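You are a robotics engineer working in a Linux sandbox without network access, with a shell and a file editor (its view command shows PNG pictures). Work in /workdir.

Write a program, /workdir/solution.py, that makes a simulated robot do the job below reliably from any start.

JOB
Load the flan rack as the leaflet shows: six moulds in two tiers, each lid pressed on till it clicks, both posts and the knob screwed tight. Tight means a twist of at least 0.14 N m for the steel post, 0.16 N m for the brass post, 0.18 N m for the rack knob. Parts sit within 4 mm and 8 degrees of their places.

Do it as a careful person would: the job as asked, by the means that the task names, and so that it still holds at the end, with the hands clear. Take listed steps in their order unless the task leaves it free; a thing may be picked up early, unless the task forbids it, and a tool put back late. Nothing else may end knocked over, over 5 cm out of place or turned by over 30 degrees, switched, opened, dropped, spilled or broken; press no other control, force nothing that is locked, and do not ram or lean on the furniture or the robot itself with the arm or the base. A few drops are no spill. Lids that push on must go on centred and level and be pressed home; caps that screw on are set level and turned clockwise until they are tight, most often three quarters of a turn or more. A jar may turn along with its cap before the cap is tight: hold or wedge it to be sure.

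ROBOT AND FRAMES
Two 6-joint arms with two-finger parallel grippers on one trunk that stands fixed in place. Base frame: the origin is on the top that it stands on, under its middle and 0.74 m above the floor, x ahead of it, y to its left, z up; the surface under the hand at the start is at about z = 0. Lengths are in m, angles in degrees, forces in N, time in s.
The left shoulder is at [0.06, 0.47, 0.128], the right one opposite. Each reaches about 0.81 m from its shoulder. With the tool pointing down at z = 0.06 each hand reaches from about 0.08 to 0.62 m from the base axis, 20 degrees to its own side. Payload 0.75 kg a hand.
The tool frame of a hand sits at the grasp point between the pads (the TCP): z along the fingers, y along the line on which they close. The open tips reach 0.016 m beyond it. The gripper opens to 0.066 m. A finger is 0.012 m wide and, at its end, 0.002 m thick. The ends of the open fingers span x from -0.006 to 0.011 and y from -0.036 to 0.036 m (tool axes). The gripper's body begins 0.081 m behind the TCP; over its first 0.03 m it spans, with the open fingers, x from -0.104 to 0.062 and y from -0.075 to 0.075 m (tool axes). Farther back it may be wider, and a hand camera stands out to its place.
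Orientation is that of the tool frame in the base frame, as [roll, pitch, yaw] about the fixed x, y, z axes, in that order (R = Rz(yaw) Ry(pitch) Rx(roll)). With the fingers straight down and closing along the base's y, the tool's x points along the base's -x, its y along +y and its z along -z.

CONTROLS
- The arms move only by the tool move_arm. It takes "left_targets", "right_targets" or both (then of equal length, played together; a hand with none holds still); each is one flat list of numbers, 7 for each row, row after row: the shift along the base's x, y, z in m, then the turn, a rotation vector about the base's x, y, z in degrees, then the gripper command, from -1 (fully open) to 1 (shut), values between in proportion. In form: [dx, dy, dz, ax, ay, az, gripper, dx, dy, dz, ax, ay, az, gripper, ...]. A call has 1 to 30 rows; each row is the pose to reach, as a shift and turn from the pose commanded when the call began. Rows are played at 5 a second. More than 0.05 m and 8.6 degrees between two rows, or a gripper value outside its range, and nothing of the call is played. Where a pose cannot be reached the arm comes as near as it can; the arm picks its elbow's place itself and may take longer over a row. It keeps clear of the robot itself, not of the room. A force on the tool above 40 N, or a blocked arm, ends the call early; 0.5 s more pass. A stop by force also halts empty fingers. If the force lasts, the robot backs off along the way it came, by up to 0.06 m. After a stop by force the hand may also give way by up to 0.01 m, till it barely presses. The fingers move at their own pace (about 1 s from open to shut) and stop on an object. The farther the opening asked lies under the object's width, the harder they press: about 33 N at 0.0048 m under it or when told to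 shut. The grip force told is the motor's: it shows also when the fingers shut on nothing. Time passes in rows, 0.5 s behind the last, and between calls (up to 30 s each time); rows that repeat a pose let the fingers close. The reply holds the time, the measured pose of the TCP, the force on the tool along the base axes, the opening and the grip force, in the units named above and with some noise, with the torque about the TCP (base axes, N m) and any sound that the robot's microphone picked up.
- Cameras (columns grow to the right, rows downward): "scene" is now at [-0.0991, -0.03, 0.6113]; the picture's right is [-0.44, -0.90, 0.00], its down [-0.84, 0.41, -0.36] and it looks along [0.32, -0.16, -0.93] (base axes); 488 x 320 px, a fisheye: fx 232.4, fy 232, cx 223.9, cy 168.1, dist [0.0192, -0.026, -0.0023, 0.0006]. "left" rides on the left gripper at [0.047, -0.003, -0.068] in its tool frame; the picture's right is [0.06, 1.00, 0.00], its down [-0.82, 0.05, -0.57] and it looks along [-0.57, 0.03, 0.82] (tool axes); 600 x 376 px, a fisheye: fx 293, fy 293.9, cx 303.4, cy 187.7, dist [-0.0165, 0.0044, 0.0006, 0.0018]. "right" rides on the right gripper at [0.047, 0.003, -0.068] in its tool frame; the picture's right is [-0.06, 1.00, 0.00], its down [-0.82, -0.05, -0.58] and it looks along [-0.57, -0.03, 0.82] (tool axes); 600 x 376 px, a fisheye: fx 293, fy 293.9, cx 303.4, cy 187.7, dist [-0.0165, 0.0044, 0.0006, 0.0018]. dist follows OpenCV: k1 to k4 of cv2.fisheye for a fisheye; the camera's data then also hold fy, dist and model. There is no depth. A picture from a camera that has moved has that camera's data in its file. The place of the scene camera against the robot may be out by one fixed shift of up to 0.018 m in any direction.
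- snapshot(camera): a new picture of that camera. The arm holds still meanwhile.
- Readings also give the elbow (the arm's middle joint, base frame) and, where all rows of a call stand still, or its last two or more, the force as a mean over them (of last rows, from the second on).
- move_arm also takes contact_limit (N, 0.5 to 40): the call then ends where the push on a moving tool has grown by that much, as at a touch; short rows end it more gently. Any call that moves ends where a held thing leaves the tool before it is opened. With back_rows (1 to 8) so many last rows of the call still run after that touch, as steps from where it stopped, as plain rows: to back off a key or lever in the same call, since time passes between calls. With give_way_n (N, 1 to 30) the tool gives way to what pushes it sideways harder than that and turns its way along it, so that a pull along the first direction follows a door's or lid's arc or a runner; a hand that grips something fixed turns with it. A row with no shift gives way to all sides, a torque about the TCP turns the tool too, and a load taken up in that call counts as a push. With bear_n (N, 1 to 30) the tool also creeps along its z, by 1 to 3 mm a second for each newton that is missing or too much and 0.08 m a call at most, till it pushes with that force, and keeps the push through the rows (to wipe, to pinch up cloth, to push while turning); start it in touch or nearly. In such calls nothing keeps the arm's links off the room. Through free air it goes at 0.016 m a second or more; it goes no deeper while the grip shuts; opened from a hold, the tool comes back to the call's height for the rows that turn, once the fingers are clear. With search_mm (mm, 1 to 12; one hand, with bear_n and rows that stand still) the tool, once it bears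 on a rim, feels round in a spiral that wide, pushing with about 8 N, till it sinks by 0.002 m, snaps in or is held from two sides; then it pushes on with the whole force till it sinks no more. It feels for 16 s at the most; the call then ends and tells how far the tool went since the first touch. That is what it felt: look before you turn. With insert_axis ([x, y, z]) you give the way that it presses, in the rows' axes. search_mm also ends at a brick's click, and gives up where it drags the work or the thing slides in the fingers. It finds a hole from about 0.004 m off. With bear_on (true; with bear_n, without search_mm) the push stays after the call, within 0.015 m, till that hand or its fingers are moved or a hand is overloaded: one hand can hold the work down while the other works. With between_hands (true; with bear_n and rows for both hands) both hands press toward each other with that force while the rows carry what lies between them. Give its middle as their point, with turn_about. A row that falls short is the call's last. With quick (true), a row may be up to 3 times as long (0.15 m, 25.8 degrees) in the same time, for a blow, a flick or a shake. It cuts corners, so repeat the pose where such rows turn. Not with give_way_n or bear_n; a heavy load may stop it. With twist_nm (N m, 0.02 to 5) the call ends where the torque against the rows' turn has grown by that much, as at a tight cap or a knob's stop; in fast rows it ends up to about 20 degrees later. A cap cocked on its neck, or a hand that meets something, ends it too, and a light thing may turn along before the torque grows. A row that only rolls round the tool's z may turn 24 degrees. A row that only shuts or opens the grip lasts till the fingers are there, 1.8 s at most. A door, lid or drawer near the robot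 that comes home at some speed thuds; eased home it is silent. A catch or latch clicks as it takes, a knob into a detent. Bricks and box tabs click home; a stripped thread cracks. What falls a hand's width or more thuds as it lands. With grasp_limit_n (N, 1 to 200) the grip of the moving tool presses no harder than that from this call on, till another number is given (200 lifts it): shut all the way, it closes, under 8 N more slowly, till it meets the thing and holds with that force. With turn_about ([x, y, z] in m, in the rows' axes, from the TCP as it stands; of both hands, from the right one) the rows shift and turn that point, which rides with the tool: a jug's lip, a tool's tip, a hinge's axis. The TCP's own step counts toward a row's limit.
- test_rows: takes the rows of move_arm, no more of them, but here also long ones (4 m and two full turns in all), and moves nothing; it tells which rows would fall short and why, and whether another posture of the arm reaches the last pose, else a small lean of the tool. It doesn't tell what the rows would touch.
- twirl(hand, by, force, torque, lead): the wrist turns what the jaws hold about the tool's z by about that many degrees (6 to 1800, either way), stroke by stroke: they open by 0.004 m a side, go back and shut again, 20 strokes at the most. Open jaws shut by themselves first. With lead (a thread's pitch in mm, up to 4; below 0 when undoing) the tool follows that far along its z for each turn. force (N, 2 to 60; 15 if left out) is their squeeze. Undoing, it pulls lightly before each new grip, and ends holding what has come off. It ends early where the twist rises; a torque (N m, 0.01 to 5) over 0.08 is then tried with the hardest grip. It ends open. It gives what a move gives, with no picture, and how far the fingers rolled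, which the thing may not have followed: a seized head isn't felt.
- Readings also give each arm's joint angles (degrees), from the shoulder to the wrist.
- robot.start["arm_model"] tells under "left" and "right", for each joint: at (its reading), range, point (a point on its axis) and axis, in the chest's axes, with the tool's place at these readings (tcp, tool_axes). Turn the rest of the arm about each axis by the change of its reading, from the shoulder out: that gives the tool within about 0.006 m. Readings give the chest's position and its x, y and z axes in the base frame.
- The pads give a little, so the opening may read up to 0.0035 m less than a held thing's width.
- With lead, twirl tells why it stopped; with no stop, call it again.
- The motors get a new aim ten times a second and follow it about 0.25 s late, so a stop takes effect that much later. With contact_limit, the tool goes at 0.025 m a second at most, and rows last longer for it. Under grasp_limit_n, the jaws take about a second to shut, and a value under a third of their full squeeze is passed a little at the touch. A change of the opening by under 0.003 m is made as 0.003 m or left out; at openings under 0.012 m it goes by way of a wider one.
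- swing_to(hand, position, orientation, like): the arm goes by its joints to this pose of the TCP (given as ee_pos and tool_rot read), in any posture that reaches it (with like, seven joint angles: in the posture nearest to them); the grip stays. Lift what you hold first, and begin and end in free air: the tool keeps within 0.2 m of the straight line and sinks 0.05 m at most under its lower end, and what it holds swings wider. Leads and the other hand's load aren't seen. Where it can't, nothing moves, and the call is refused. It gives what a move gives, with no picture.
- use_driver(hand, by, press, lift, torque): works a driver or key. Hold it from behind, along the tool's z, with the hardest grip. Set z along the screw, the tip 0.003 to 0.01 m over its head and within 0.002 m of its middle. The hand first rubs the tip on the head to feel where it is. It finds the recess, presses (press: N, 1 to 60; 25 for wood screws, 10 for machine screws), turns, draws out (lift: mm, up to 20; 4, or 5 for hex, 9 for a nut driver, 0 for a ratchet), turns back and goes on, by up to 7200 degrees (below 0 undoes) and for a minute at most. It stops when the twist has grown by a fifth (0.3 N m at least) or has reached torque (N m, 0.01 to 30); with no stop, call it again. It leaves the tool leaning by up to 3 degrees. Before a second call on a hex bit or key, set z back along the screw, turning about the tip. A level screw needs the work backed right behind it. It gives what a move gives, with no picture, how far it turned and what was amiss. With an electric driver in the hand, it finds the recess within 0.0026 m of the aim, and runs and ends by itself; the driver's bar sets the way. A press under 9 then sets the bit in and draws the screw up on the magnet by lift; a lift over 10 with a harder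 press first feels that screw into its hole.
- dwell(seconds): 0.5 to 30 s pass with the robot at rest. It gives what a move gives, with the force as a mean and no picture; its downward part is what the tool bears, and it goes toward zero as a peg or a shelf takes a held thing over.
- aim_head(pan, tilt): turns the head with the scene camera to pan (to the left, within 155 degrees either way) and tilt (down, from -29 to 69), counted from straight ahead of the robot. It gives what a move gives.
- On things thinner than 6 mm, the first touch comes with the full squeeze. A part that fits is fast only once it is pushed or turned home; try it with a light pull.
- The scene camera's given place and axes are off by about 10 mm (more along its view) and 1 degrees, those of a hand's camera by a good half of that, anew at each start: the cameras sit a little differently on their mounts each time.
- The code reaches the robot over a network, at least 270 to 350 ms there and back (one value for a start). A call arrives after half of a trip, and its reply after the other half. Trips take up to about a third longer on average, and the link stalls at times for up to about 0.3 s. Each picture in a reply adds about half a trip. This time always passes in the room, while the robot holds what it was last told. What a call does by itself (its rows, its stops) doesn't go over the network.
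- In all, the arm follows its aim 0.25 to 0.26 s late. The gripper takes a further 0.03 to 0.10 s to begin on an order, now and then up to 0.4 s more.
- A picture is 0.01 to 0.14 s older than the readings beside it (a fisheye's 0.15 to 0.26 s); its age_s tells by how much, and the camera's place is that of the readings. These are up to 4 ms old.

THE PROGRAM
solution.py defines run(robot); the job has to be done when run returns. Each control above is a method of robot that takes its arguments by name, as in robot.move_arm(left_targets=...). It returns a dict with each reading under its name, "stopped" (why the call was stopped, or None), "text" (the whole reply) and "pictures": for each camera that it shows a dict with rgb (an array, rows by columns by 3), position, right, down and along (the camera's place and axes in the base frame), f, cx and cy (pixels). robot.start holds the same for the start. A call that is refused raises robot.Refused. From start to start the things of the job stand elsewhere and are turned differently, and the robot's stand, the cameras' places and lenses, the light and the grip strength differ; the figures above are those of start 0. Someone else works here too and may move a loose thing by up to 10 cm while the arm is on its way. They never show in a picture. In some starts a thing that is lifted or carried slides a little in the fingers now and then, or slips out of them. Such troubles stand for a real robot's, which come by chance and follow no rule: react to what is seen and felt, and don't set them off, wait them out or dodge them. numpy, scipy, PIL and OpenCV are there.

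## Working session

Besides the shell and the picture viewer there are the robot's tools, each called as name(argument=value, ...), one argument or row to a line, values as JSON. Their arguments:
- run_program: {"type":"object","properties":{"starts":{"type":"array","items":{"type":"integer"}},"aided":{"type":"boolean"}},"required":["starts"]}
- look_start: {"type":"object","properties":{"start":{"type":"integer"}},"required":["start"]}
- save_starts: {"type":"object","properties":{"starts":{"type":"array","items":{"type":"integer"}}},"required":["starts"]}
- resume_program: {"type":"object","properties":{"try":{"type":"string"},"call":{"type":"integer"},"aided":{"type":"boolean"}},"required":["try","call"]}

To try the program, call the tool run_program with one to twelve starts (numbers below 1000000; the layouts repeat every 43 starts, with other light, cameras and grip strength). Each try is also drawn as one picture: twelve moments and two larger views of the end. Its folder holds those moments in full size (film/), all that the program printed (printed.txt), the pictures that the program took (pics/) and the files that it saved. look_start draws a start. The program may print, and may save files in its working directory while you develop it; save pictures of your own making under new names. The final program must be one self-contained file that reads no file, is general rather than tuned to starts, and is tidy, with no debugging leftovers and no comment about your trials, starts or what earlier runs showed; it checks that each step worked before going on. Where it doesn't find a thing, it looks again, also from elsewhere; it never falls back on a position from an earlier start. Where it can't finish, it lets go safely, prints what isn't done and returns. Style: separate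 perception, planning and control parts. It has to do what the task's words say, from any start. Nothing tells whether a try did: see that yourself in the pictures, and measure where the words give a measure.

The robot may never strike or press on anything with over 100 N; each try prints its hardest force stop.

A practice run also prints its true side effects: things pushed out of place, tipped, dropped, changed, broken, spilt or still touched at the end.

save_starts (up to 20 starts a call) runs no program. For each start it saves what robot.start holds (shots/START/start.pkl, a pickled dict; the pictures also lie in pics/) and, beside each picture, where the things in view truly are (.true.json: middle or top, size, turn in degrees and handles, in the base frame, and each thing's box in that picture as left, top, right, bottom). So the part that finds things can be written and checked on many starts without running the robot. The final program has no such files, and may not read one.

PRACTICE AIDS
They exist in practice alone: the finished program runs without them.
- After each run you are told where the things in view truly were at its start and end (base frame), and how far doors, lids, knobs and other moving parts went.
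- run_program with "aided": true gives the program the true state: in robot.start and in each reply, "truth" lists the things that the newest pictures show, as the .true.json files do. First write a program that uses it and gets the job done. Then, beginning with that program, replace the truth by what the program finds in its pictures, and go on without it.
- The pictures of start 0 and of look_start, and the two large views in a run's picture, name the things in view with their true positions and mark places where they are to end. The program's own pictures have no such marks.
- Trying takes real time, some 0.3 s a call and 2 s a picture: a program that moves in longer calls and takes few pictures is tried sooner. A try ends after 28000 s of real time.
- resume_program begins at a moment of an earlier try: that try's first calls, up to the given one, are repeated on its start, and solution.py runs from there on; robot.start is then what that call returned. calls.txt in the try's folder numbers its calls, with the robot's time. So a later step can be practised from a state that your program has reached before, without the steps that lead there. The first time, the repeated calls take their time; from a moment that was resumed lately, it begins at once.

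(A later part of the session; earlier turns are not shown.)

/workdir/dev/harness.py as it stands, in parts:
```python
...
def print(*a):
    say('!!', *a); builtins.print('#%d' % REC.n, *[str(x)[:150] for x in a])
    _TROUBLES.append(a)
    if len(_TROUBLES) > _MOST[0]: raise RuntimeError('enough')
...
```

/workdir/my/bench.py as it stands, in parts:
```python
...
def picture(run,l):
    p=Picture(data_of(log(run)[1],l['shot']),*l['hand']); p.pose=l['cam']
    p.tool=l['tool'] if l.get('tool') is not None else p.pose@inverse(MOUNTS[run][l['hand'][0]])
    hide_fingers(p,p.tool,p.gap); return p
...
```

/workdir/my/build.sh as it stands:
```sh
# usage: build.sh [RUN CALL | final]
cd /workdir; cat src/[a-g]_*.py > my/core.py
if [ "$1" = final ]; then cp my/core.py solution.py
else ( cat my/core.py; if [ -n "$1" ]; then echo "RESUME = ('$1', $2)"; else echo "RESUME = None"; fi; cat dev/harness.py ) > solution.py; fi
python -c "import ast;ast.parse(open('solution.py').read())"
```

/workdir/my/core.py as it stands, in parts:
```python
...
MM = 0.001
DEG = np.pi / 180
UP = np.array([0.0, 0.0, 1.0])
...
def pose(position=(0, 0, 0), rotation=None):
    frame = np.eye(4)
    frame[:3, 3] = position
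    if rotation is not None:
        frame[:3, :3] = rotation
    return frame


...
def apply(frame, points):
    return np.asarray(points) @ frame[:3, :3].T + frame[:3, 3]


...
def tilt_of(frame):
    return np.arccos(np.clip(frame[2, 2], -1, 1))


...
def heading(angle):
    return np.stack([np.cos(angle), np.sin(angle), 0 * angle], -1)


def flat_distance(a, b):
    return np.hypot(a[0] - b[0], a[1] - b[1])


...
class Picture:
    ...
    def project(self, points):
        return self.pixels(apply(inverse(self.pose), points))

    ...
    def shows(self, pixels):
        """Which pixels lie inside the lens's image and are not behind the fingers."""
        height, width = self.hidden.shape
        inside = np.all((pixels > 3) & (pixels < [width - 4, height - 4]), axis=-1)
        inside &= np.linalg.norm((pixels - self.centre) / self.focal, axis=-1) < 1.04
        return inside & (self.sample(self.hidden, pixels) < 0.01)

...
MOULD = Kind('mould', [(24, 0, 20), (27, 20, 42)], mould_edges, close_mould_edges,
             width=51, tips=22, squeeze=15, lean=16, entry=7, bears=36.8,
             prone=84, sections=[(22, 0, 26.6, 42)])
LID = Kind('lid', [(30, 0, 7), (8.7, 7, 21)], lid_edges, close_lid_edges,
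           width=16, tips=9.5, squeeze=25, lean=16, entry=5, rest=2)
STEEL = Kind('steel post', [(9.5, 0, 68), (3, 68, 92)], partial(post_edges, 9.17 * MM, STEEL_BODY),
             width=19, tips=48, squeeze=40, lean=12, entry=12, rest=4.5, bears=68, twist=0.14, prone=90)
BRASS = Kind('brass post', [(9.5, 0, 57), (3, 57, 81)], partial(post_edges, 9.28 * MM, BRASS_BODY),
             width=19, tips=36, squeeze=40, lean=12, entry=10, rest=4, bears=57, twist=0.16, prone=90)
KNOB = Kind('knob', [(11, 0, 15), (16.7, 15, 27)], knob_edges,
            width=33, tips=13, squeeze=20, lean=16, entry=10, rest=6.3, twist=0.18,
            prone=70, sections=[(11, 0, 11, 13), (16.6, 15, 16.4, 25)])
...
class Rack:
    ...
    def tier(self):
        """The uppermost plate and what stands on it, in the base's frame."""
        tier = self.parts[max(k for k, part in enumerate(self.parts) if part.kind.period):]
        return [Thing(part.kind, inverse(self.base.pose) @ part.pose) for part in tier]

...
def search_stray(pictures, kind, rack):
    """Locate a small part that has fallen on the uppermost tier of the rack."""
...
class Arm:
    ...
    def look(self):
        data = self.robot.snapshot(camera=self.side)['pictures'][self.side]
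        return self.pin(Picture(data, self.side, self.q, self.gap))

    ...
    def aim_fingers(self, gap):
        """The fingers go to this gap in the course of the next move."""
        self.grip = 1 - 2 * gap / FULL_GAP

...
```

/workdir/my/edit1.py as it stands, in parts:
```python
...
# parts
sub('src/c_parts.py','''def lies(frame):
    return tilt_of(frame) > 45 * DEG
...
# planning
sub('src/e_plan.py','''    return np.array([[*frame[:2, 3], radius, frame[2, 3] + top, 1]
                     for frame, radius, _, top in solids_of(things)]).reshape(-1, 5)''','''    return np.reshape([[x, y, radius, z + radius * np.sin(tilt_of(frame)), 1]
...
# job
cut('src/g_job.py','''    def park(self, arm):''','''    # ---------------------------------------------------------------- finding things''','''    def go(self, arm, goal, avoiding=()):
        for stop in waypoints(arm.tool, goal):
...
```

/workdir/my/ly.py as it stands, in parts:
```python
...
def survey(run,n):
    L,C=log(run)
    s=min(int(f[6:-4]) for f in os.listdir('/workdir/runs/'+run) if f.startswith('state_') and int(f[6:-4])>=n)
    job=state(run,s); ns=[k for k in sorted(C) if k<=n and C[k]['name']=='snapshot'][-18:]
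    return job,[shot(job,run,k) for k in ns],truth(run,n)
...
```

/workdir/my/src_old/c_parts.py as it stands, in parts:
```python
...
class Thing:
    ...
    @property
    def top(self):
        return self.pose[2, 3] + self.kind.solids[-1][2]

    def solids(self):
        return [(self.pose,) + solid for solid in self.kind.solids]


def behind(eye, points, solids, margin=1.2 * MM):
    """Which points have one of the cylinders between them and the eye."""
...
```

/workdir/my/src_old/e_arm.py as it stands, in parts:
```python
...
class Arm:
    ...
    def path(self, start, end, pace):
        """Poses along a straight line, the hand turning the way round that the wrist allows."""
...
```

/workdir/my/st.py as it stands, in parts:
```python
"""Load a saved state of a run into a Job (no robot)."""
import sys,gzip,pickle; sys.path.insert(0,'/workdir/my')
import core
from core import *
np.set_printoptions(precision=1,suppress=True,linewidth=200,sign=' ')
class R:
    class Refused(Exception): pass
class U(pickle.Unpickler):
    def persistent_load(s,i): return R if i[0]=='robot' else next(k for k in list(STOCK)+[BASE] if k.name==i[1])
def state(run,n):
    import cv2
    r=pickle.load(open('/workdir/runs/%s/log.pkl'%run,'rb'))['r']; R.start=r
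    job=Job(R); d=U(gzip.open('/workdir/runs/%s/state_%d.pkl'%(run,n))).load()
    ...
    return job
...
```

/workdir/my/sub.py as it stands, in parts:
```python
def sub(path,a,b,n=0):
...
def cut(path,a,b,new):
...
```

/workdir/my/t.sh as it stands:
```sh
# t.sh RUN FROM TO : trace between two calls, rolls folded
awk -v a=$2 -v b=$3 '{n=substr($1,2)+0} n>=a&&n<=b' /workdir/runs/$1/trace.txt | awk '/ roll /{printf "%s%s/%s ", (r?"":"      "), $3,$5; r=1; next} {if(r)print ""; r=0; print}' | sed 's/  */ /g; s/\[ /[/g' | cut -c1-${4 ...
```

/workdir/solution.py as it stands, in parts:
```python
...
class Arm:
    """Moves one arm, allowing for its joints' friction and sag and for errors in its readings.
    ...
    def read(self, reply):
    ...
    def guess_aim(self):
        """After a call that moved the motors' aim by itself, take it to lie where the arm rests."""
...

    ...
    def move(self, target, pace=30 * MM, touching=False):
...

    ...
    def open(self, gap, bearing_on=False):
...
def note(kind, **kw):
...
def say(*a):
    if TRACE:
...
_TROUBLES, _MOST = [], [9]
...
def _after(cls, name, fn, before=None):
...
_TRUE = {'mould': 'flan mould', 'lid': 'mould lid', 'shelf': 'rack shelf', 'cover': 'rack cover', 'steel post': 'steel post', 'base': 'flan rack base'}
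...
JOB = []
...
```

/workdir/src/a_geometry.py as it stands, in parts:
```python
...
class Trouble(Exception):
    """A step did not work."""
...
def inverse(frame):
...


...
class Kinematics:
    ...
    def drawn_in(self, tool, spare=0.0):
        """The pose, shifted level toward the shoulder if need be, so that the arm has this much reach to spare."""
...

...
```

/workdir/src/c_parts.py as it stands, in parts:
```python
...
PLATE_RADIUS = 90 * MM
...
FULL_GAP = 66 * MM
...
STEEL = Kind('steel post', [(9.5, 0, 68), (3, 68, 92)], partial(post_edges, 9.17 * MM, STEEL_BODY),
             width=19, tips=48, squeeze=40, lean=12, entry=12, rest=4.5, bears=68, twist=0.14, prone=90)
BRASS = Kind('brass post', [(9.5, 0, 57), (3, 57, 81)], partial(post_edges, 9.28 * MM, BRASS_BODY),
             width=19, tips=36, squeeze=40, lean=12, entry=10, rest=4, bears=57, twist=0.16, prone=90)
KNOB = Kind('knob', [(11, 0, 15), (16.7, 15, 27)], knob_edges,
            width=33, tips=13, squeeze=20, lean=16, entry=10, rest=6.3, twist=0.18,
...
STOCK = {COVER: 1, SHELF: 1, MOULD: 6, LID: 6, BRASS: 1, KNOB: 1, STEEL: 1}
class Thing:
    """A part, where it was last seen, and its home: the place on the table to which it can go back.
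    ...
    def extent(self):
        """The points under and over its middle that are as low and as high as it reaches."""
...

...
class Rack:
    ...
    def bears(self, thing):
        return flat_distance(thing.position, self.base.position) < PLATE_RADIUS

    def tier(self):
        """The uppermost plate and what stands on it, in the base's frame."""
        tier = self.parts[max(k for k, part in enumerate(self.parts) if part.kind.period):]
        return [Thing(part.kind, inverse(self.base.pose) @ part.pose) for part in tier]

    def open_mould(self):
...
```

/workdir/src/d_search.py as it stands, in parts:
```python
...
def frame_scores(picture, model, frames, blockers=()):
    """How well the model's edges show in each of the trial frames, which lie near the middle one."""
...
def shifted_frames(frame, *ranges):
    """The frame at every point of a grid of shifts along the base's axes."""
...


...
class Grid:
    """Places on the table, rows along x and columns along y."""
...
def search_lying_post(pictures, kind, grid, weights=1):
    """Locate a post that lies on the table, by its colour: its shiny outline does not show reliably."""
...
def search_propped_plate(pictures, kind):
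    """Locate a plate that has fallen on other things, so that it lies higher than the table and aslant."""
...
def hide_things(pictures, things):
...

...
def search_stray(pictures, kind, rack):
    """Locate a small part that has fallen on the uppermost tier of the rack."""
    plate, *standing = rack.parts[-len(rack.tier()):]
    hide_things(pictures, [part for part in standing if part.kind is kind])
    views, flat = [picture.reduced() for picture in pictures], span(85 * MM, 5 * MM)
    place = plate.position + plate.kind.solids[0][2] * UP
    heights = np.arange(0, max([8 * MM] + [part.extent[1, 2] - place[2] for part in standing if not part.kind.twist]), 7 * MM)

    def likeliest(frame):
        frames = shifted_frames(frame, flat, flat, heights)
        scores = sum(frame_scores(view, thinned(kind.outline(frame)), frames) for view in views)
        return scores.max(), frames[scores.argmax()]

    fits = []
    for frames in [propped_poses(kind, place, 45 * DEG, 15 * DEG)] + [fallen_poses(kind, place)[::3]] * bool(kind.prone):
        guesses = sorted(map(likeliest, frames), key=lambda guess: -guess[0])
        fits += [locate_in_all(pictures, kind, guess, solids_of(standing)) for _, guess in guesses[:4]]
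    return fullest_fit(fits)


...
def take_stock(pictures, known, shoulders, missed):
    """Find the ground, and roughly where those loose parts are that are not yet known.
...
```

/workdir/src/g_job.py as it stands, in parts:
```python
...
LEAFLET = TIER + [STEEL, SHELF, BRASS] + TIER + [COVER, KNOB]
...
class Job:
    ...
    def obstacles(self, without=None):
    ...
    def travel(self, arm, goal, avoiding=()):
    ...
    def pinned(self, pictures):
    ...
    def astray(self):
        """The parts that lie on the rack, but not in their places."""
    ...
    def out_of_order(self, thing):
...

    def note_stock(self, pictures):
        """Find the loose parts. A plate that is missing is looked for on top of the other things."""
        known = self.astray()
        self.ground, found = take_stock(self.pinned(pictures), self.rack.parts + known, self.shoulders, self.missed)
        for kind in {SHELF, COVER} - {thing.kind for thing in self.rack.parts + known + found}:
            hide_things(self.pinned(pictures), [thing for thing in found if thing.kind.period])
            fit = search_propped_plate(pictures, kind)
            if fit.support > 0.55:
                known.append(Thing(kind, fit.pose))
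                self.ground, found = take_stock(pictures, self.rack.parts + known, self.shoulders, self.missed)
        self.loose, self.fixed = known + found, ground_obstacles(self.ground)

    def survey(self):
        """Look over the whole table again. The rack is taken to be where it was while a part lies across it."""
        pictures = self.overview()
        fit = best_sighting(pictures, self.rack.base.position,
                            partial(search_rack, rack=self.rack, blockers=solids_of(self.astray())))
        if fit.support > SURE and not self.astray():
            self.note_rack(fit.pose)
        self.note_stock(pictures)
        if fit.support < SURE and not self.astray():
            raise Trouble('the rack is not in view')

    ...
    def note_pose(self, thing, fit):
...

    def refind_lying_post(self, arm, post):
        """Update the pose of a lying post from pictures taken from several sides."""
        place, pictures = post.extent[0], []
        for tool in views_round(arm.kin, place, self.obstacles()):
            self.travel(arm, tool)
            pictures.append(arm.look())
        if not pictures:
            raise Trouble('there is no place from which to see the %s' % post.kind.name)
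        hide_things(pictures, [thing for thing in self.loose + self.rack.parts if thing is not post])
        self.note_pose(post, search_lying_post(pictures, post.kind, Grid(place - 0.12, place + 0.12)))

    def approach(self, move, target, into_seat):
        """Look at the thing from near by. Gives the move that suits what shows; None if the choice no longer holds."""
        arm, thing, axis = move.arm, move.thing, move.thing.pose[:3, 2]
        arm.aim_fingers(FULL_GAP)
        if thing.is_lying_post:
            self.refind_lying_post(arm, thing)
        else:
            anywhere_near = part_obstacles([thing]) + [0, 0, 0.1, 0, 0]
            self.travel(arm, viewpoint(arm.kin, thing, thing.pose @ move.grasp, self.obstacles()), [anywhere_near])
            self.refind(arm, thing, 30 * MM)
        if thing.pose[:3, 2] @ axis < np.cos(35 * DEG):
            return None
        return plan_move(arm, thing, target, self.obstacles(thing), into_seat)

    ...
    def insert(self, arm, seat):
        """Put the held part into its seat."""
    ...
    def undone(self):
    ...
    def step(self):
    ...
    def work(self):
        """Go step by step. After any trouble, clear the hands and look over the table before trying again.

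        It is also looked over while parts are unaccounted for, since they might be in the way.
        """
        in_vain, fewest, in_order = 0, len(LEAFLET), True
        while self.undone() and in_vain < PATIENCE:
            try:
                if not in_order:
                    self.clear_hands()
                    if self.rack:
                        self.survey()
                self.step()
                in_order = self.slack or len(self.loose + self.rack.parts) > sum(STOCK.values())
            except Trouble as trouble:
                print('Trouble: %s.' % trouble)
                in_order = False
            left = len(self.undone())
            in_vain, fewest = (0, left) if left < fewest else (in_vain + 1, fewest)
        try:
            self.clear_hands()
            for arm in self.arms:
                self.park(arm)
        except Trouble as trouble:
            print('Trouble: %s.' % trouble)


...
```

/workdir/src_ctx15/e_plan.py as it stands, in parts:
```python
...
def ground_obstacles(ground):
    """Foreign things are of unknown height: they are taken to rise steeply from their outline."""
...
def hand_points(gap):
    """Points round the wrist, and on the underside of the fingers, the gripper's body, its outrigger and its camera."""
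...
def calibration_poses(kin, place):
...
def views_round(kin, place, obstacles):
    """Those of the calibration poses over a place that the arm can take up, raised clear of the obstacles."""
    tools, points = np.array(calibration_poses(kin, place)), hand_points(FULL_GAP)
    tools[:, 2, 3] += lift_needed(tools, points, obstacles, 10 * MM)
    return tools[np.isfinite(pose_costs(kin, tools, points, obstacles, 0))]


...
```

```bash
cd /workdir && sh my/build.sh; ls runs/040_start31 | head -40; cat runs/040_start31/printed.txt; sh my/t.sh 040_start31 60 260 | grep -v "settle\| dip\|sight_rack\|stock" | cut -c1-170 | head -120
```

```text
calls.txt
film
film.png
log.pkl
pics
printed.txt
solution.py
state_1011.pkl
state_1057.pkl
state_1103.pkl
state_1149.pkl
state_1195.pkl
state_124.pkl
state_1242.pkl
state_1288.pkl
state_1334.pkl
state_1380.pkl
state_1426.pkl
state_183.pkl
state_247.pkl
state_479.pkl
state_548.pkl
state_594.pkl
state_640.pkl
state_65.pkl
state_686.pkl
state_732.pkl
state_778.pkl
state_825.pkl
state_871.pkl
state_917.pkl
state_964.pkl
trace.txt
#80 Trouble: the right arm was stopped: stopped in row 8 (right hand): the held thing left the tool; the commanded pose is now the measured one.
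#435 Trouble: the mould does not go into its seat.
#1431 Not done: put on a mould, put on a lid, put on a lid, put on a lid, put on a steel post, put on a shelf, put on a brass post, put on a mould, put on a
#65 === t 146 cpu 34 put on a mould 17
#65 choose right mould at [256. 82. 6.] lean 8 yaw 70 cost 24 spot None seat [313. -118.7 14.2]
#68 preview seat shift [0. 0. -0.]
#70 sight mould shot 70 sup 0.65 47 d [1. -0.1 -1.8] [-0.2 0.1 -0. ]
#72 sight mould shot 72 sup 0.62 45 d [0.2 -0.2 0.7] [-0.2 0.1 -0. ]
#78 shut gap 51.80 N 13.20
#79 took right mould at [259.2 81.7 4.9] lean 8 yaw 70 cost 24 true [257. 86.] z 24.0 tilt 0 yaw 85.0
#80 > move_arm stopped in row 8 (right hand): the held thing left the tool; the commanded pose is now the measured one
#80 !! Trouble: the right arm was stopped: stopped in row 8 (right hand): the held thing left the tool; the commanded pose is now the measured one.
#124 === t 293 cpu 55 put on a mould 17
#124 choose left mould at [90. 256. 0.] lean 0 yaw -80 cost 0 spot [146. 0.] seat [311.8 -116.9 12.7]
#127 sight mould shot 127 sup 0.81 58 d [-0.4 -4.3 0.3] [-0.2 -0.1 0. ]
#129 sight mould shot 129 sup 0.75 54 d [0.2 -0.4 -0.6] [-0.1 0.2 0. ]
#133 shut gap 50.20 N 16.00
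#134 took left mould at [87.8 255.3 -0.3] lean 0 yaw -80 cost 0 true [86. 254.] z 25.0 tilt 0 yaw 66.0
#134 laying home [146. 0. 0.] tilt 0
#136 sight_held mould shot 136 sup 0.69 59 d [0.3 -1.1 -0.9] [-0.4 -0.6 0. ]
#138 release: foot [146. 0.8 -1.2] tilt 0.1 q [78.9 30.4 83.1 1.1 66.8 -2.6] true [146. 0.] z 0.0 tilt 0 yaw 66.0
#141 laid down [('flan mould', 20)]
#183 === t 435 cpu 76 put on a mould 17
#183 choose right mould at [146. 0. 0.] lean 0 yaw 80 cost 0 spot None seat [312.6 -118.2 15.3]
#185 preview seat shift [0. -0. 0.]
#187 sight mould shot 187 sup 0.68 49 d [0.4 -0.7 -1.9] [-0.2 -0.1 -0. ]
#189 sight mould shot 189 sup 0.57 41 d [-0.4 -0.4 1. ] [-0.1 -0. -0. ]
#193 shut gap 49.90 N 16.30
#194 took right mould at [148.1 -1. -0.9] lean 0 yaw 80 cost 0 true [147. 0.] z 22.0 tilt 0 yaw 66.0
#196 sight_held mould shot 196 sup 0.52 43 d [0.5 -0.1 1.3] [-0.4 -1.4 0. ]
#200 lowered [-0.9 0.2 0.2] [] 
#200 release: foot [311.9 -119.8 13.7] tilt 1.1 q [53.7 22.6 93.6 3. 64.5 -2.3] true [312. -116.] z 14.0 tilt 1 yaw 42.0 r 55.2 ang 0.4 dyaw 127.0 base [280. -71.] -85.0
#205 sight mould shot 205 sup 0.75 54 d [-0.6 -0.1 0.1] [-0.1 -0.1 0. ]
#205 sight_seated_mould seated shot 205 sup 0.65 47 d [-0.6 -0. 0.1] [-0. -0. 0.]
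#205 placed true [312. -116.] z 14.0 tilt 0 yaw 42.0 r 55.2 ang 0.4 dyaw 127.0 base [280. -71.] -85.0
#247 === t 581 cpu 95 put on a mould 16
#247 choose left mould at [232. 202. 6.] lean 0 yaw -60 cost 0 spot None seat [302.4 -20.6 12.9]
#250 preview seat shift [0. -0. 0.]
#252 sight mould shot 252 sup 0.79 57 d [-0.8 -1.5 -0.2] [0.3 0.1 0. ]
#254 sight mould shot 254 sup 0.78 56 d [-0.1 0.2 0.1] [0.1 -0.2 0. ]
#260 shut gap 50.90 N 12.60
```

```bash
cd /workdir && cat > my/stray.py <<'EOF'
from ly import *
import time
def near(P,rack,k=4):
    top=rack.parts[-len(rack.tier())]; place=top.position+20*MM*UP
    around = place + 70 * MM * heading(np.arange(24) * 15 * DEG)
    return sorted(P, key=lambda p: flat_distance(p.pose[:3, 3], place) - p.shows(p.project(around)).mean())[:k]
if __name__=='__main__':
  for a in sys.argv[1:]:
    run,n,ks=a.split(','); n=int(n)
    for k in ks:
        kind=dict(m=MOULD,l=LID,s=STEEL,b=BRASS,k=KNOB)[k]
        job,P,_=survey(run,n); t0=time.process_time()
        r=search_stray(near(P,job.rack),kind,job.rack)
        print(run,n,kind.name,'parts',len(job.rack.parts),'found',apply(r.pose,kind.height/2*UP)/MM,'axis',r.pose[:3,2]*100,'tilt %.0f sup %.2f n %d  %.0fs'%(tilt_of(r.pose)/DEG,r.support,r.matches,time.process_time()-t0),flush=True)
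EOF
python my/stray.py 040_start31,65,mlsk 040_start31,124,m 040_start31,183,m 040_start31,247,m 040_start31,479,m
```

```text
040_start31 65 mould parts 1 found [302.3 -20.9  28.1] axis [  0.1 -61.8  78.6] tilt 38 sup 0.38 n 35  8s
040_start31 65 lid parts 1 found [ 257.    30.5   25.8] axis [-7.4 56.7 82. ] tilt 35 sup 0.25 n 24  4sTraceback (most recent call last):
  File "/workdir/my/stray.py", line 13, in <module>
    r=search_stray(near(P,job.rack),kind,job.rack)
  File "/workdir/my/core.py", line 1169, in search_stray
    fits += [locate_in_all(pictures, kind, guess, solids_of(standing)) for _, guess in guesses[:4]]
             ~~~~~~~~~~~~~^^^^^^^^^^^^^^^^^^^^^^^^^^^^^^^^^^^^^^^^^^^^
  File "/workdir/my/core.py", line 1146, in locate_in_all
    middle = pose(np.vstack([edges.points for edges in model(np.ones(3))]).mean(0) * UP)
                  ~~~~~~~~~^^^^^^^^^^^^^^^^^^^^^^^^^^^^^^^^^^^^^^^^^^^^^^^
    return _nx.concatenate(arrs, 0, dtype=dtype, casting=casting)
           ~~~~~~~~~~~~~~~^^^^^^^^^^^^^^^^^^^^^^^^^^^^^^^^^^^^^^^
ValueError: need at least one array to concatenate
```

```bash
cd /workdir && python my/stray.py 040_start31,65,k 040_start31,124,m 040_start31,183,m 040_start31,247,m 040_start31,479,m; python my/v.py 040_start31 91,93,112,114 2 1.3; sed -n 296,320p src/d_search.py
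```

```text
040_start31 65 knob parts 1 found [ 313.4 -110.6   25.6] axis [-44.9 -18.3  87.4] tilt 29 sup 0.30 n 27  12s
040_start31 124 mould parts 1 found [272.1 -27.1  38.2] axis [-37.9  -2.2  92.5] tilt 22 sup 0.56 n 40  10s
040_start31 183 mould parts 1 found [272.7 -28.6  38.8] axis [-39.    5.8  91.9] tilt 23 sup 0.72 n 49  9s
040_start31 247 mould parts 2 found [268.7 -26.   37.4] axis [-31.    0.6  95.1] tilt 18 sup 0.56 n 40  16s
040_start31 479 mould parts 2 found [248.  -43.7  35. ] axis [ 13.5  18.1  97.4] tilt 13 sup 0.56 n 40  15s
    sides = np.array([[(-3, 4.5, z), (-3, 11, z)] for z in np.linspace(5 - half, half - 5, 7)])
    ends = np.array([[(-3, y, half - 4), (-3, 1.4 * y, half + 4)] for y in (-4.5, 4.5)])
    return np.transpose([np.vstack([sides, ends]), np.vstack([sides * [1, -1, 1], ends * [1, 1, -1]])], (2, 0, 1, 3)) * MM


def rim_points(kind):
    """Pairs of points inside a plate's rim and outside it, indexed like those of a post."""
    ways, margins = heading(np.arange(24) * 15 * DEG).reshape(2, -1, 1, 3), np.array([[4], [11], [22]]) * MM
    return np.reshape([(kind.radius + side * margins) * ways for side in (-1, 1)], (2, 2, -1, 3))


def pair_contrast(kind, on, off):
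    """How much like the part the colour at its pairs of points is (up to 1)."""
    (contrast,) = LOOKS[kind].contrasts.values()
    return np.tanh((on - off) / (1.5 * contrast)).min(0)


def colour_scores(pictures, kind, pairs, frames):
    """How well the part's colour shows in each of the trial frames, which lie near the middle one."""
    (channel,) = LOOKS[kind].contrasts
    points = np.einsum('bij,ospj->ospbi', frames[:, :3, :3], pairs) + frames[:, :3, 3]
    total, count, middle = 0, 1, len(frames) // 2
    for picture in pictures:
        counts = picture.shows(picture.project(points[..., middle, :])).all((0, 1))
        if counts.any():
```

View /workdir/my/a.png

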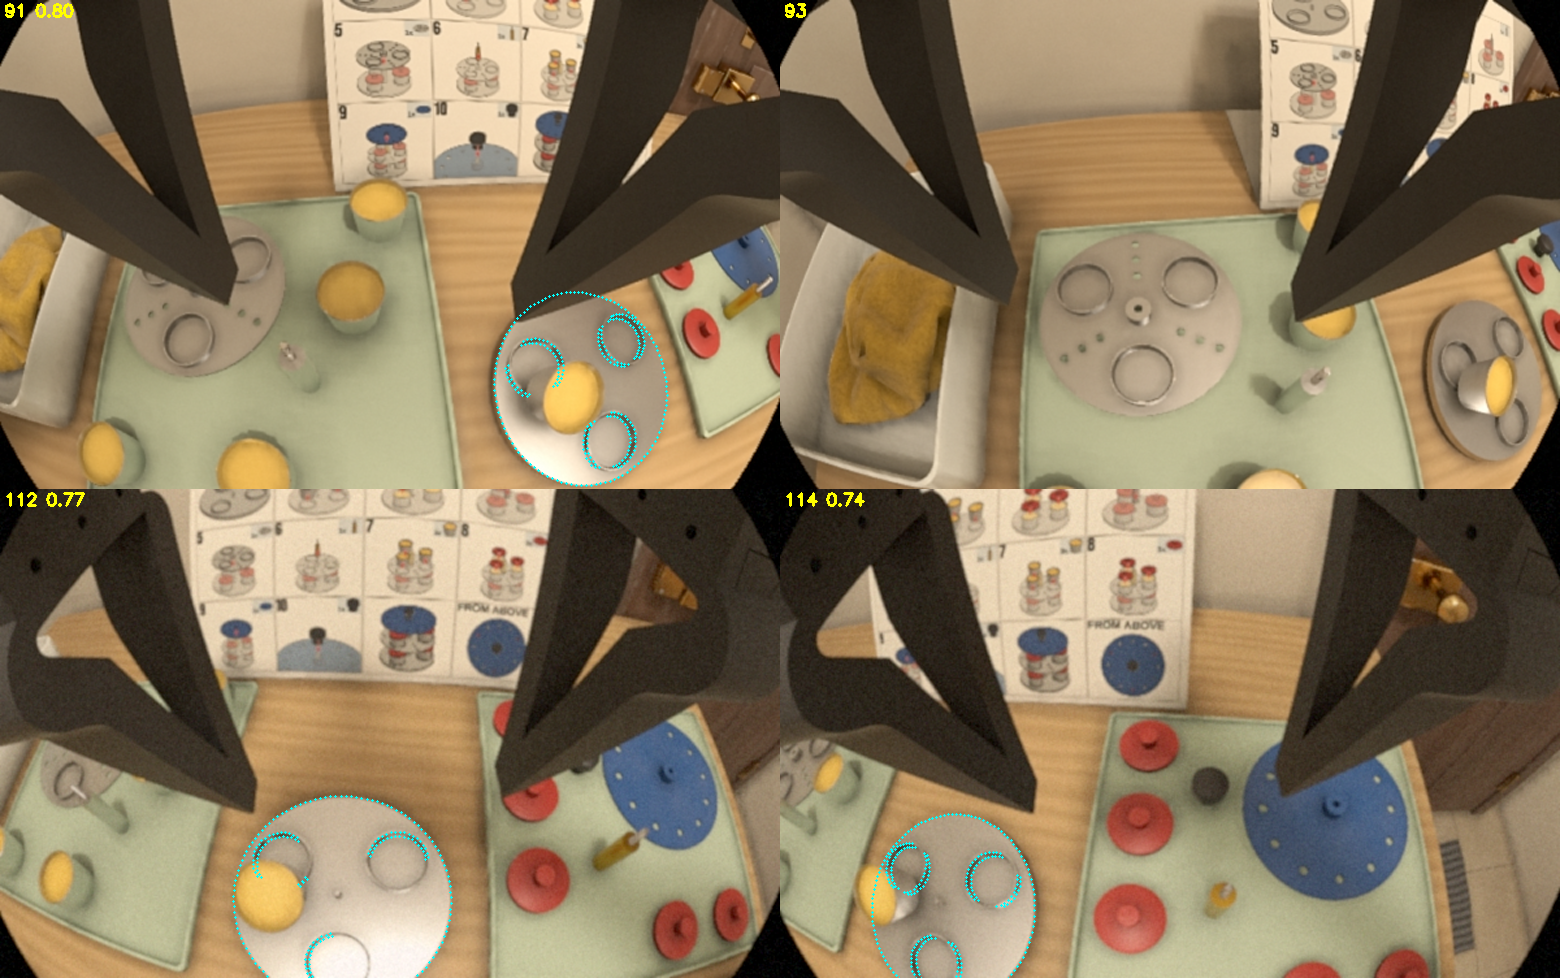

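```bash
cd /workdir && rm -rf src_ctx16 && cp -r src src_ctx16 && grep -n "def drawn_in" -A12 src/a_geometry.py && cat my/sub.py && python - <<'EOF'
import sys; sys.path.insert(0,'my')
from sub import *
g='src/g_job.py'
cut(g,'    def note_stock(self, pictures):','    def survey(self):','''    def missing(self):
        """The kinds of which a part is unaccounted for."""
        return [kind for kind in STOCK if sum(thing.kind is kind for thing in self.rack.parts + self.loose) < STOCK[kind]]

    def note_table(self, pictures, known):
        self.ground, found = take_stock(self.pinned(pictures), self.rack.parts + known, self.shoulders, self.missed)
        self.loose, self.fixed = known + found, ground_obstacles(self.ground)

    def note_stock(self, pictures):
        """Find the loose parts. One that is not on the table is looked for on top of the other things."""
        known = self.astray()
        self.note_table(pictures, known)
        for kind in self.missing():
            if kind.period:
                hide_things(self.pinned(pictures), [thing for thing in self.loose if thing.kind.period])
                fit = search_propped_plate(pictures, kind)
            else:
                arm = min(self.arms, key=lambda arm: flat_distance(arm.kin.shoulder, self.rack.base.position))
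                fit = search_stray(self.look_round(arm, self.rack.top()[0].position), kind, self.rack)
            if fit.support > 0.55:
                known.append(Thing(kind, fit.pose))
                self.note_table(pictures, known)

''')
cut(g,'    def refind_lying_post(self, arm, post):','    def approach(self','''    def look_round(self, arm, place):
        """Pictures of a place from several sides."""
        pictures = []
        arm.aim_fingers(FULL_GAP)
        for tool in views_round(arm.kin, place, self.obstacles()):
            self.travel(arm, tool)
            pictures.append(arm.look())
        if not pictures:
            raise Trouble('the %s hand cannot get a near view' % arm.side)
        return pictures

    def refind_lying_post(self, arm, post):
        """Update the pose of a lying post, which does not show well enough in one picture."""
        place = post.extent[0]
        pictures = self.look_round(arm, place)
        if self.rack.bears(post):
            fit = search_stray(pictures, post.kind, self.rack)
        else:
            hide_things(pictures, [thing for thing in self.loose + self.rack.parts if thing is not post])
            fit = search_lying_post(pictures, post.kind, Grid(place - 0.12, place + 0.12))
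        self.note_pose(post, fit)

''')
sub(g,'''        It is also looked over while parts are unaccounted for, since they might be in the way.
''','''        It is also looked over after each part while others are unaccounted for, since they might be in the way.
''')
sub(g,"in_order = self.slack or len(self.loose + self.rack.parts) > sum(STOCK.values())","in_order = self.slack or len(self.undone()) >= fewest or not self.missing()")
sub(g,"in_vain, fewest, in_order = 0, len(LEAFLET), True","in_vain, fewest, in_order = 0, np.inf, True")
c='src/c_parts.py'
sub(c,'''    def tier(self):
        """The uppermost plate and what stands on it, in the base's frame."""
        tier = self.parts[max(k for k, part in enumerate(self.parts) if part.kind.period):]
        return [Thing(part.kind, inverse(self.base.pose) @ part.pose) for part in tier]
''','''    def top(self):
        """The uppermost plate and what stands on it."""
        return self.parts[max(k for k, part in enumerate(self.parts) if part.kind.period):]

    def tier(self):
        """The same in the base's frame."""
        return [Thing(part.kind, inverse(self.base.pose) @ part.pose) for part in self.top()]
''')
sub(c,"return flat_distance(thing.position, self.base.position) < PLATE_RADIUS","return flat_distance(thing.extent[0], self.base.position) < PLATE_RADIUS")
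sub(c,"twist=0.14, prone=90)","twist=0.14,\n             prone=90, sections=[(9.2, 0, 9.2, 68), (3, 68, 3, 92)])")
sub(c,"twist=0.16, prone=90)","twist=0.16,\n             prone=90, sections=[(9.2, 0, 9.2, 57), (3, 57, 3, 81)])")
d='src/d_search.py'
sub(d,"rack.parts[-len(rack.tier()):]","rack.top()")
e='src/e_plan.py'
sub(e,"tools, points = np.array(calibration_poses(kin, place)), hand_points(FULL_GAP)","tools, points = np.array([kin.drawn_in(tool, 20 * MM) for tool in calibration_poses(kin, place)]), hand_points(FULL_GAP)")
EOF
grep -n "bears(" src/*.py; sh my/build.sh; for r in 25 26 27 28; do grep "===" runs/040_start$r/trace.txt | tr '\n' ';' | sed 's/=== t [0-9]* cpu [0-9]*//g; s/put on a //g'; grep -m1 stock runs/040_start$r/trace.txt | sed 's/.*base/base/' | cut -c1-40; done
```

```text
152:    def drawn_in(self, tool, spare=0.0):
153-        """The pose, shifted level toward the shoulder if need be, so that the arm has this much reach to spare."""
154-        wrist = (tool @ self.wrist)[:3]
155-        reach = np.sqrt(max((self.longest - spare) ** 2 - (wrist[2] - self.shoulder[2]) ** 2, 0))
156-        return pose(min(reach - flat_distance(wrist, self.shoulder), 0) * heading(self.azimuth(wrist))) @ tool
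157-
158-    def bends(self, tools):
159-        """By how much the wrist is bent at these poses; negative where the forearm has to roll over for it."""
160-        upper, fore = (np.linalg.norm(np.cross(self.points[k] - self.points[2], self.axes[2])) for k in (1, 4))
161-        wrists, length = tools @ self.wrist, self.stretch(tools)
162-        slope = np.arcsin((wrists[:, 2] - self.shoulder[2]) / length) - np.arccos(
163-            np.minimum((fore ** 2 + length ** 2 - upper ** 2) / (2 * fore * length), 1))
164-        ahead, up = (tools[:, :3, 2] * heading(self.azimuth(wrists.T))).sum(1), tools[:, 2, 2]
def sub(path,a,b,n=0):
    path=path if path.startswith('/') else '/workdir/'+path
    s=open(path).read(); assert s.count(a)>=1, (path,a); open(path,'w').write(s.replace(a,b) if n==0 else s.replace(a,b,n))
def cut(path,a,b,new):
    path=path if path.startswith('/') else '/workdir/'+path
    s=open(path).read(); i=s.index(a); open(path,'w').write(s[:i]+new+s[s.index(b,i):])
src/c_parts.py:232:    def bears(self, thing):
src/g_job.py:107:        return [thing for thing in self.loose if self.rack.bears(thing)]
src/g_job.py:110:        return self.rack.bears(thing) or lies(thing.pose)
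src/g_job.py:158:        tilt = (8 if self.rack.bears(thing) else 0.4) * DEG
src/g_job.py:176:        if self.rack.bears(post):
src/g_job.py:257:        homeless = lies(thing.pose) or self.rack.bears(Thing(thing.kind, thing.home))
src/g_job.py:323:            height = (28 if self.rack.bears(thing) else 22) * MM + kind.radius * np.sin(tilt_of(thing.pose))
#0  mould 17;#65  mould 17;#82  mould 17;#107  mould 16;#135  mould 15;#162  lid 14;#189  lid 13;#221  lid 12;#248  steel post 11;#265  steel post 11;#286  tighten the steel post 11;#428  shelf 10;#460  brass post 9;#486  tighten the brass post 9;#609  mould 8;#626  mould 8;#653  mould 7;#681  mould 6;#723  lid 5;#749  lid 4;#776  lid 3;#799  cover 2;#830  knob 1;#848  tighten the knob 1;base [317.7 -58.8   0.3] -55.10 offsets 
#0  mould 17;#65  mould 17;#84  mould 17;#119  mould 16;#144  mould 15;#162  mould 15;#186  lid 14;#213  lid 13;#239  lid 12;#274  steel post 11;#297  steel post 11;#322  tighten the steel post 11;#461  shelf 10;#481  shelf 10;#513  brass post 9;#612  tighten the brass post 9;#741  mould 8;#759  mould 8;#785  mould 7;#814  mould 6;#831  mould 6;#855  lid 5;#894  lid 4;#917  lid 3;#944  cover 2;#973  knob 1;#1006  tighten the knob 1;base [374.3 -71.7  -0.4] -31.50 offsets 
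#0  mould 17;#65  mould 17;#89  mould 16;#117  mould 15;#144  lid 14;#172  lid 13;#203  lid 12;#233  steel post 11;#251  steel post 11;#273  tighten the steel post 11;#411  shelf 10;#441  brass post 9;#464  tighten the brass post 9;#599  mould 8;#616  mould 8;#646  mould 7;#675  mould 6;#697  lid 5;#728  lid 4;#751  lid 3;#784  cover 2;#826  knob 1;#854  tighten the knob 1;base [309.7 -75.3   0.1] -57.44 offsets 
#0  mould 17;#65  mould 17;#91  mould 16;#121  mould 15;#147  lid 14;#174  lid 13;#201  lid 12;#233  steel post 11;#252  steel post 11;#276  tighten the steel post 11;#419  shelf 10;#462  brass post 9;#480  tighten the brass post 9;#604  mould 8;#624  mould 8;#653  mould 7;#680  mould 6;#710  lid 5;#741  lid 4;#772  lid 3;#807  cover 2;#854  knob 1;#873  tighten the knob 1;base [323.3 -65.2   0.2] 61.08 offsets [
```

```bash
cd /workdir && python - <<'EOF'
import sys; sys.path.insert(0,'my')
from sub import *
sub('src/g_job.py',"in_order = self.slack or len(","in_order = len(")
sub('src/d_search.py',"""        frames = shifted_frames(frame, flat, flat, heights)
        scores = sum(frame_scores(view""","""        frames = shifted_frames(frame, flat, flat, heights)
        frames = frames[np.linalg.norm((frames - frame)[:, :2, 3], axis=1) < 88 * MM]
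        scores = sum(frame_scores(view""")
EOF
cat > dev/drop4.py <<'EOF'

_MOST[0] = 14
PATIENCE = 14
_ARMED, _DROPPED = [], []
_rng = np.random.default_rng(_SEED)
def _arm_drop(job, r, move):
    if _DROPS.get(move.thing.kind) and not job.out_of_order(move.thing): _ARMED[:] = [move.thing]
_after(Job, 'take', _arm_drop)
_send = Arm.send
def _dropping(s, steps, aim, **options):
    if not (_ARMED and s.held is _ARMED[0] and len(steps) > 5):
        return _send(s, steps, aim, **options)
    away = np.array([flat_distance(s.tool[:3, 3] + step[:3], JOB[0].rack.base.position) for step in steps])
    if away.min() > 0.07: return _send(s, steps, aim, **options)
    want = _rng.uniform(max(away.min(), 0.03) + 0.002, 0.085)
    thing = _ARMED.pop(); _DROPS[thing.kind] -= 1
    k = int(np.argmax(away < want))
    last = np.array(steps[k]); last[:2] += _rng.uniform(-0.012, 0.012, 2); last[2] += 0.008
    steps = list(steps[:k]) + [last] * 4
    rows = np.array([[*step[:3], *step[3:] / DEG, s.grip] for step in steps])
    rows[k + 1:, 6] = 1 - 2 * (s.gap + 9 * MM) / FULL_GAP
    s.read(s.robot.move_arm(**{s.side + '_targets': rows.ravel().tolist()})); s.guess_aim()
    at = s.tool[:3, 3]
    say('DROP', thing.kind.name, 'row', k, 'hand', at / MM, 'from base %.0f' % (flat_distance(at, JOB[0].rack.base.position) / MM), s.sounds[-1:])
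    _DROPPED[:] = [thing.kind]; _SINCE[0] = len(_TROUBLES)
    raise Trouble('test drop')
Arm.send = _dropping
_SINCE = [0]
_search_stray = search_stray
def search_stray(pictures, kind, rack):
    t0 = time.process_time(); f = _search_stray(pictures, kind, rack)
    say('STRAY', kind.name, 'shots', [p.shot for p in pictures], 'sup', f.support, f.matches, 'mid', apply(f.pose, kind.height / 2 * UP) / MM, 'axis', f.pose[:3, 2] * 100, 'tilt %.0f cpu %.0f' % (tilt_of(f.pose) / DEG, time.process_time() - t0),
        [(np.array(t['centre']) / MM, t['tilt'], t['yaw']) for t in REC.truth if t['name'] == _TRUE.get(kind.name, 'rack knob' if kind is KNOB else kind.name) and flat_distance(t['centre'], rack.base.position) < 0.15])
    note('stray', n=REC.n, name=kind.name, shots=[(p.shot, p.pose, p.tool, p.gap, p.camera) for p in pictures], parts=[(t.kind.name, t.pose.copy()) for t in rack.parts], truth=REC.truth, fit=tuple(f))
    return f
def _done(job):
    if len(_TROUBLES) - _SINCE[0] > 3: raise RuntimeError('stuck')
    if not any(_DROPS.values()) and job.rack and not job.missing() and not any(job.out_of_order(t) for t in job.loose): raise RuntimeError('campaign over')
_after(Job, 'step', None, _done)
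EOF
cat > my/camp.sh <<'EOF'
# usage: camp.sh "{MOULD: 2}" SEED [RUN CALL]
cd /workdir; sh my/build.sh $3 $4; echo "_DROPS, _SEED = $1, $2" >> solution.py; cat dev/drop4.py >> solution.py; python -c "import ast;ast.parse(open('solution.py').read())" && echo built
EOF
sh my/camp.sh "{MOULD: 2, LID: 2, STEEL: 2}" 1; python my/stray.py 040_start31,124,m 040_start31,65,s
```

```text
built
040_start31 124 mould parts 1 found [272.1 -27.1  38.2] axis [-37.9  -2.2  92.5] tilt 22 sup 0.56 n 40  10s
040_start31 65 steel post parts 1 found [349.5 -27.8  42. ] axis [-36.5 -38.8  84.6] tilt 32 sup 0.32 n 41  14s
```

run_program(
  starts=[27,26,28],
  aided=true,
)

```text
start 27: the program ran to its end; ended at 2587 s after 1034 calls; force stops 0; side effects: none; picture: runs/041_start27/film.png
truly, at the start (base frame, m): flan rack base middle [0.305, -0.075, 0.013], turned -87.0 degrees; flan mould middle [0.233, 0.34, 0.027], turned -90.0 degrees; flan mould middle [0.235, 0.228, 0.027], turned -116.0 degrees; flan mould middle [0.113, 0.218, 0.021], turned -122.0 degrees; flan mould middle [0.306, 0.086, 0.027], turned 167.0 degrees; flan mould middle [0.384, 0.1, 0.027], turned -90.0 degrees; flan mould middle [0.468, 0.1, 0.027], turned -90.0 degrees; rack shelf middle [0.406, 0.282, 0.013], turned -90.0 degrees; rack cover middle [0.406, -0.422, 0.013], turned -90.0 degrees; mould lid middle [0.233, -0.48, 0.017], turned -90.0 degrees; mould lid middle [0.233, -0.39, 0.017], turned -90.0 degrees; mould lid middle [0.133, -0.339, 0.011], turned 95.0 degrees; mould lid middle [0.298, -0.24, 0.017], turned -90.0 degrees; mould lid middle [0.384, -0.24, 0.017], turned -90.0 degrees; mould lid middle [0.468, -0.24, 0.017], turned -90.0 degrees; steel post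 middle [0.312, 0.168, 0.052], turned -90.0 degrees
truly, at the end (base frame, m): flan rack base middle [0.305, -0.075, 0.013], turned -87.0 degrees; flan mould middle [0.233, 0.34, 0.027], turned -90.0 degrees; flan mould middle [0.33, -0.026, 0.035], turned -121.0 degrees; flan mould middle [0.249, -0.079, 0.035], turned -108.0 degrees; flan mould middle [0.118, -0.159, 0.021], turned 114.0 degrees; flan mould middle [0.335, -0.122, 0.035], turned -148.0 degrees; flan mould middle [0.468, 0.1, 0.027], turned -90.0 degrees; rack shelf middle [0.406, 0.282, 0.013], turned -90.0 degrees; rack cover middle [0.406, -0.422, 0.013], turned -90.0 degrees; mould lid middle [0.249, -0.079, 0.062], turned -38.0 degrees; mould lid middle [0.256, -0.161, 0.011], turned -10.0 degrees; mould lid middle [0.133, -0.339, 0.011], turned 95.0 degrees; mould lid middle [0.33, -0.026, 0.062], turned -78.0 degrees; mould lid middle [0.335, -0.122, 0.062], turned -32.0 degrees; mould lid middle [0.468, -0.24, 0.017], turned -90.0 degrees; steel post middle [0.264, -0.042, 0.06], turned -94.0 degrees
#81 Trouble: test drop.
#162 Trouble: test drop.
#440 Trouble: test drop.
#494 Trouble: the mould is not where it was seen.
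#611 Trouble: test drop.
#747 Trouble: the lid is not where it was seen.
#850 Trouble: test drop.
#896 Trouble: the steel post is not where it was seen.
#941 Trouble: the steel post is not where it was seen.
#992 Trouble: no steel post is in view.
"solution.py", line 2706, in run
    try: _job(REC)
         ~~~~^^^^^
  File "solution.py", line 2523, in run
    job.work()
    ~~~~~~~~^^
  File "solution.py", line 2608, in outer
    r = inner(self, *a, **kw)
  File "solution.py", line 2506, in work
    self.step()
    ~~~~~~~~~^^
  File "solution.py", line 2607, in outer
    if before: before(self, *a, **kw)
               ~~~~~~^^^^^^^^^^^^^^^^
  File "solution.py", line 2747, in _done
    if len(_TROUBLES) - _SINCE[0] > 3: raise RuntimeError('stuck')
                                       ^^^^^^^^^^^^^^^^^^^^^^^^^^^
RuntimeError: stuck

start 26: the program ran to its end; ended at 2682 s after 1076 calls; force stops 0; side effects: none; picture: runs/041_start26/film.png
truly, at the start (base frame, m): flan rack base middle [0.373, -0.071, 0.013], turned 179.0 degrees; flan mould middle [0.233, 0.34, 0.027], turned -90.0 degrees; flan mould middle [0.127, 0.253, 0.021], turned -11.0 degrees; flan mould middle [0.24, 0.261, 0.027], turned -42.0 degrees; flan mould middle [0.298, 0.1, 0.027], turned -90.0 degrees; flan mould middle [0.384, 0.1, 0.027], turned -90.0 degrees; flan mould middle [0.468, 0.1, 0.027], turned -90.0 degrees; rack shelf middle [0.406, 0.282, 0.013], turned -90.0 degrees; rack cover middle [0.406, -0.422, 0.013], turned -90.0 degrees; mould lid middle [0.233, -0.48, 0.017], turned -90.0 degrees; mould lid middle [0.233, -0.39, 0.017], turned -90.0 degrees; mould lid middle [0.034, -0.221, 0.011], turned 123.0 degrees; mould lid middle [0.283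, -0.233, 0.017], turned 15.0 degrees; mould lid middle [0.384, -0.24, 0.017], turned -90.0 degrees; mould lid middle [0.468, -0.24, 0.017], turned -90.0 degrees; steel post middle [0.312, 0.168, 0.052], turned -90.0 degrees
truly, at the end (base frame, m): flan rack base middle [0.373, -0.071, 0.013], turned 179.0 degrees; flan mould middle [0.325, -0.098, 0.035], turned -134.0 degrees; flan mould middle [0.374, -0.015, 0.035], turned -3.0 degrees; flan mould middle [0.031, 0.263, 0.021], turned -130.0 degrees; flan mould middle [0.298, 0.1, 0.027], turned -90.0 degrees; flan mould middle [0.422, -0.099, 0.035], turned -131.0 degrees; flan mould middle [0.468, 0.1, 0.027], turned -90.0 degrees; rack shelf middle [0.406, 0.282, 0.013], turned -90.0 degrees; rack cover middle [0.406, -0.422, 0.013], turned -90.0 degrees; mould lid middle [0.233, -0.48, 0.017], turned -90.0 degrees; mould lid middle [0.422, -0.099, 0.062], turned -81.0 degrees; mould lid middle [0.374, -0.015, 0.062], turned 83.0 degrees; mould lid middle [0.37, -0.141, 0.025], turned 149.0 degrees; mould lid middle [0.325, -0.098, 0.062], turned -83.0 degrees; mould lid middle [0.468, -0.24, 0.017], turned -90.0 degrees; steel post middle [0.325, -0.058, 0.06], turned -139.0 degrees
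#99 Trouble: test drop.
#209 Trouble: test drop.
#429 Trouble: test drop.
#514 Trouble: test drop.
#844 Trouble: test drop.
#908 Trouble: no steel post is in view.
#970 Trouble: no steel post is in view.
#1025 Trouble: the steel post is not where it was seen.
"solution.py", line 2706, in run
    try: _job(REC)
         ~~~~^^^^^
  File "solution.py", line 2523, in run
    job.work()
    ~~~~~~~~^^
  File "solution.py", line 2608, in outer
    r = inner(self, *a, **kw)
  File "solution.py", line 2506, in work
    self.step()
    ~~~~~~~~~^^
  File "solution.py", line 2607, in outer
    if before: before(self, *a, **kw)
               ~~~~~~^^^^^^^^^^^^^^^^
  File "solution.py", line 2747, in _done
    if len(_TROUBLES) - _SINCE[0] > 3: raise RuntimeError('stuck')
                                       ^^^^^^^^^^^^^^^^^^^^^^^^^^^
RuntimeError: stuck

start 28: the program ran to its end; ended at 2101 s after 845 calls; force stops 0; side effects: none; picture: runs/041_start28/film.png
truly, at the start (base frame, m): flan rack base middle [0.326, -0.065, 0.013], turned -89.0 degrees; flan mould middle [0.233, 0.34, 0.027], turned -90.0 degrees; flan mould middle [0.248, 0.178, 0.027], turned -158.0 degrees; flan mould middle [0.154, 0.167, 0.021], turned 22.0 degrees; flan mould middle [0.285, 0.086, 0.027], turned -166.0 degrees; flan mould middle [0.384, 0.1, 0.027], turned -90.0 degrees; flan mould middle [0.468, 0.1, 0.027], turned -90.0 degrees; rack shelf middle [0.406, 0.282, 0.013], turned -90.0 degrees; rack cover middle [0.406, -0.422, 0.013], turned -90.0 degrees; mould lid middle [0.233, -0.48, 0.017], turned -90.0 degrees; mould lid middle [0.233, -0.39, 0.017], turned -90.0 degrees; mould lid middle [0.152, -0.133, 0.011], turned 1.0 degrees; mould lid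 middle [0.271, -0.23, 0.017], turned 113.0 degrees; mould lid middle [0.384, -0.24, 0.017], turned -90.0 degrees; mould lid middle [0.468, -0.24, 0.017], turned -90.0 degrees; steel post middle [0.312, 0.168, 0.052], turned -90.0 degrees
truly, at the end (base frame, m): flan rack base middle [0.326, -0.065, 0.013], turned -89.0 degrees; flan mould middle [0.27, -0.066, 0.035], turned -124.0 degrees; flan mould middle [0.248, 0.178, 0.027], turned -158.0 degrees; flan mould middle [0.154, 0.167, 0.021], turned 22.0 degrees; flan mould middle [0.354, -0.113, 0.035], turned 10.0 degrees; flan mould middle [0.353, -0.017, 0.035], turned -98.0 degrees; flan mould middle [0.468, 0.1, 0.027], turned -90.0 degrees; rack shelf middle [0.406, 0.282, 0.013], turned -90.0 degrees; rack cover middle [0.406, -0.422, 0.013], turned -90.0 degrees; mould lid middle [0.354, -0.113, 0.062], turned -141.0 degrees; mould lid middle [0.353, -0.017, 0.062], turned -50.0 degrees; mould lid middle [0.152, -0.133, 0.011], turned 1.0 degrees; mould lid middle [0.291, -0.173, 0.011], turned 148.0 degrees; mould lid middle [0.27, -0.066, 0.062], turned -59.0 degrees; mould lid middle [0.468, -0.24, 0.017], turned -90.0 degrees; steel post middle [0.315, 0.014, 0.023], turned 147.0 degrees
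#85 Trouble: test drop.
#132 Trouble: the mould is not where it was seen.
#214 Trouble: test drop.
#387 Trouble: test drop.
#443 Trouble: test drop.
#640 Trouble: test drop.
#694 Trouble: no steel post is in view.
#746 Trouble: no steel post is in view.
#792 Trouble: the steel post is not where it was seen.
"solution.py", line 2706, in run
    try: _job(REC)
         ~~~~^^^^^
  File "solution.py", line 2523, in run
    job.work()
    ~~~~~~~~^^
  File "solution.py", line 2608, in outer
    r = inner(self, *a, **kw)
  File "solution.py", line 2506, in work
    self.step()
    ~~~~~~~~~^^
  File "solution.py", line 2607, in outer
    if before: before(self, *a, **kw)
               ~~~~~~^^^^^^^^^^^^^^^^
  File "solution.py", line 2747, in _done
    if len(_TROUBLES) - _SINCE[0] > 3: raise RuntimeError('stuck')
                                       ^^^^^^^^^^^^^^^^^^^^^^^^^^^
RuntimeError: stuck
```

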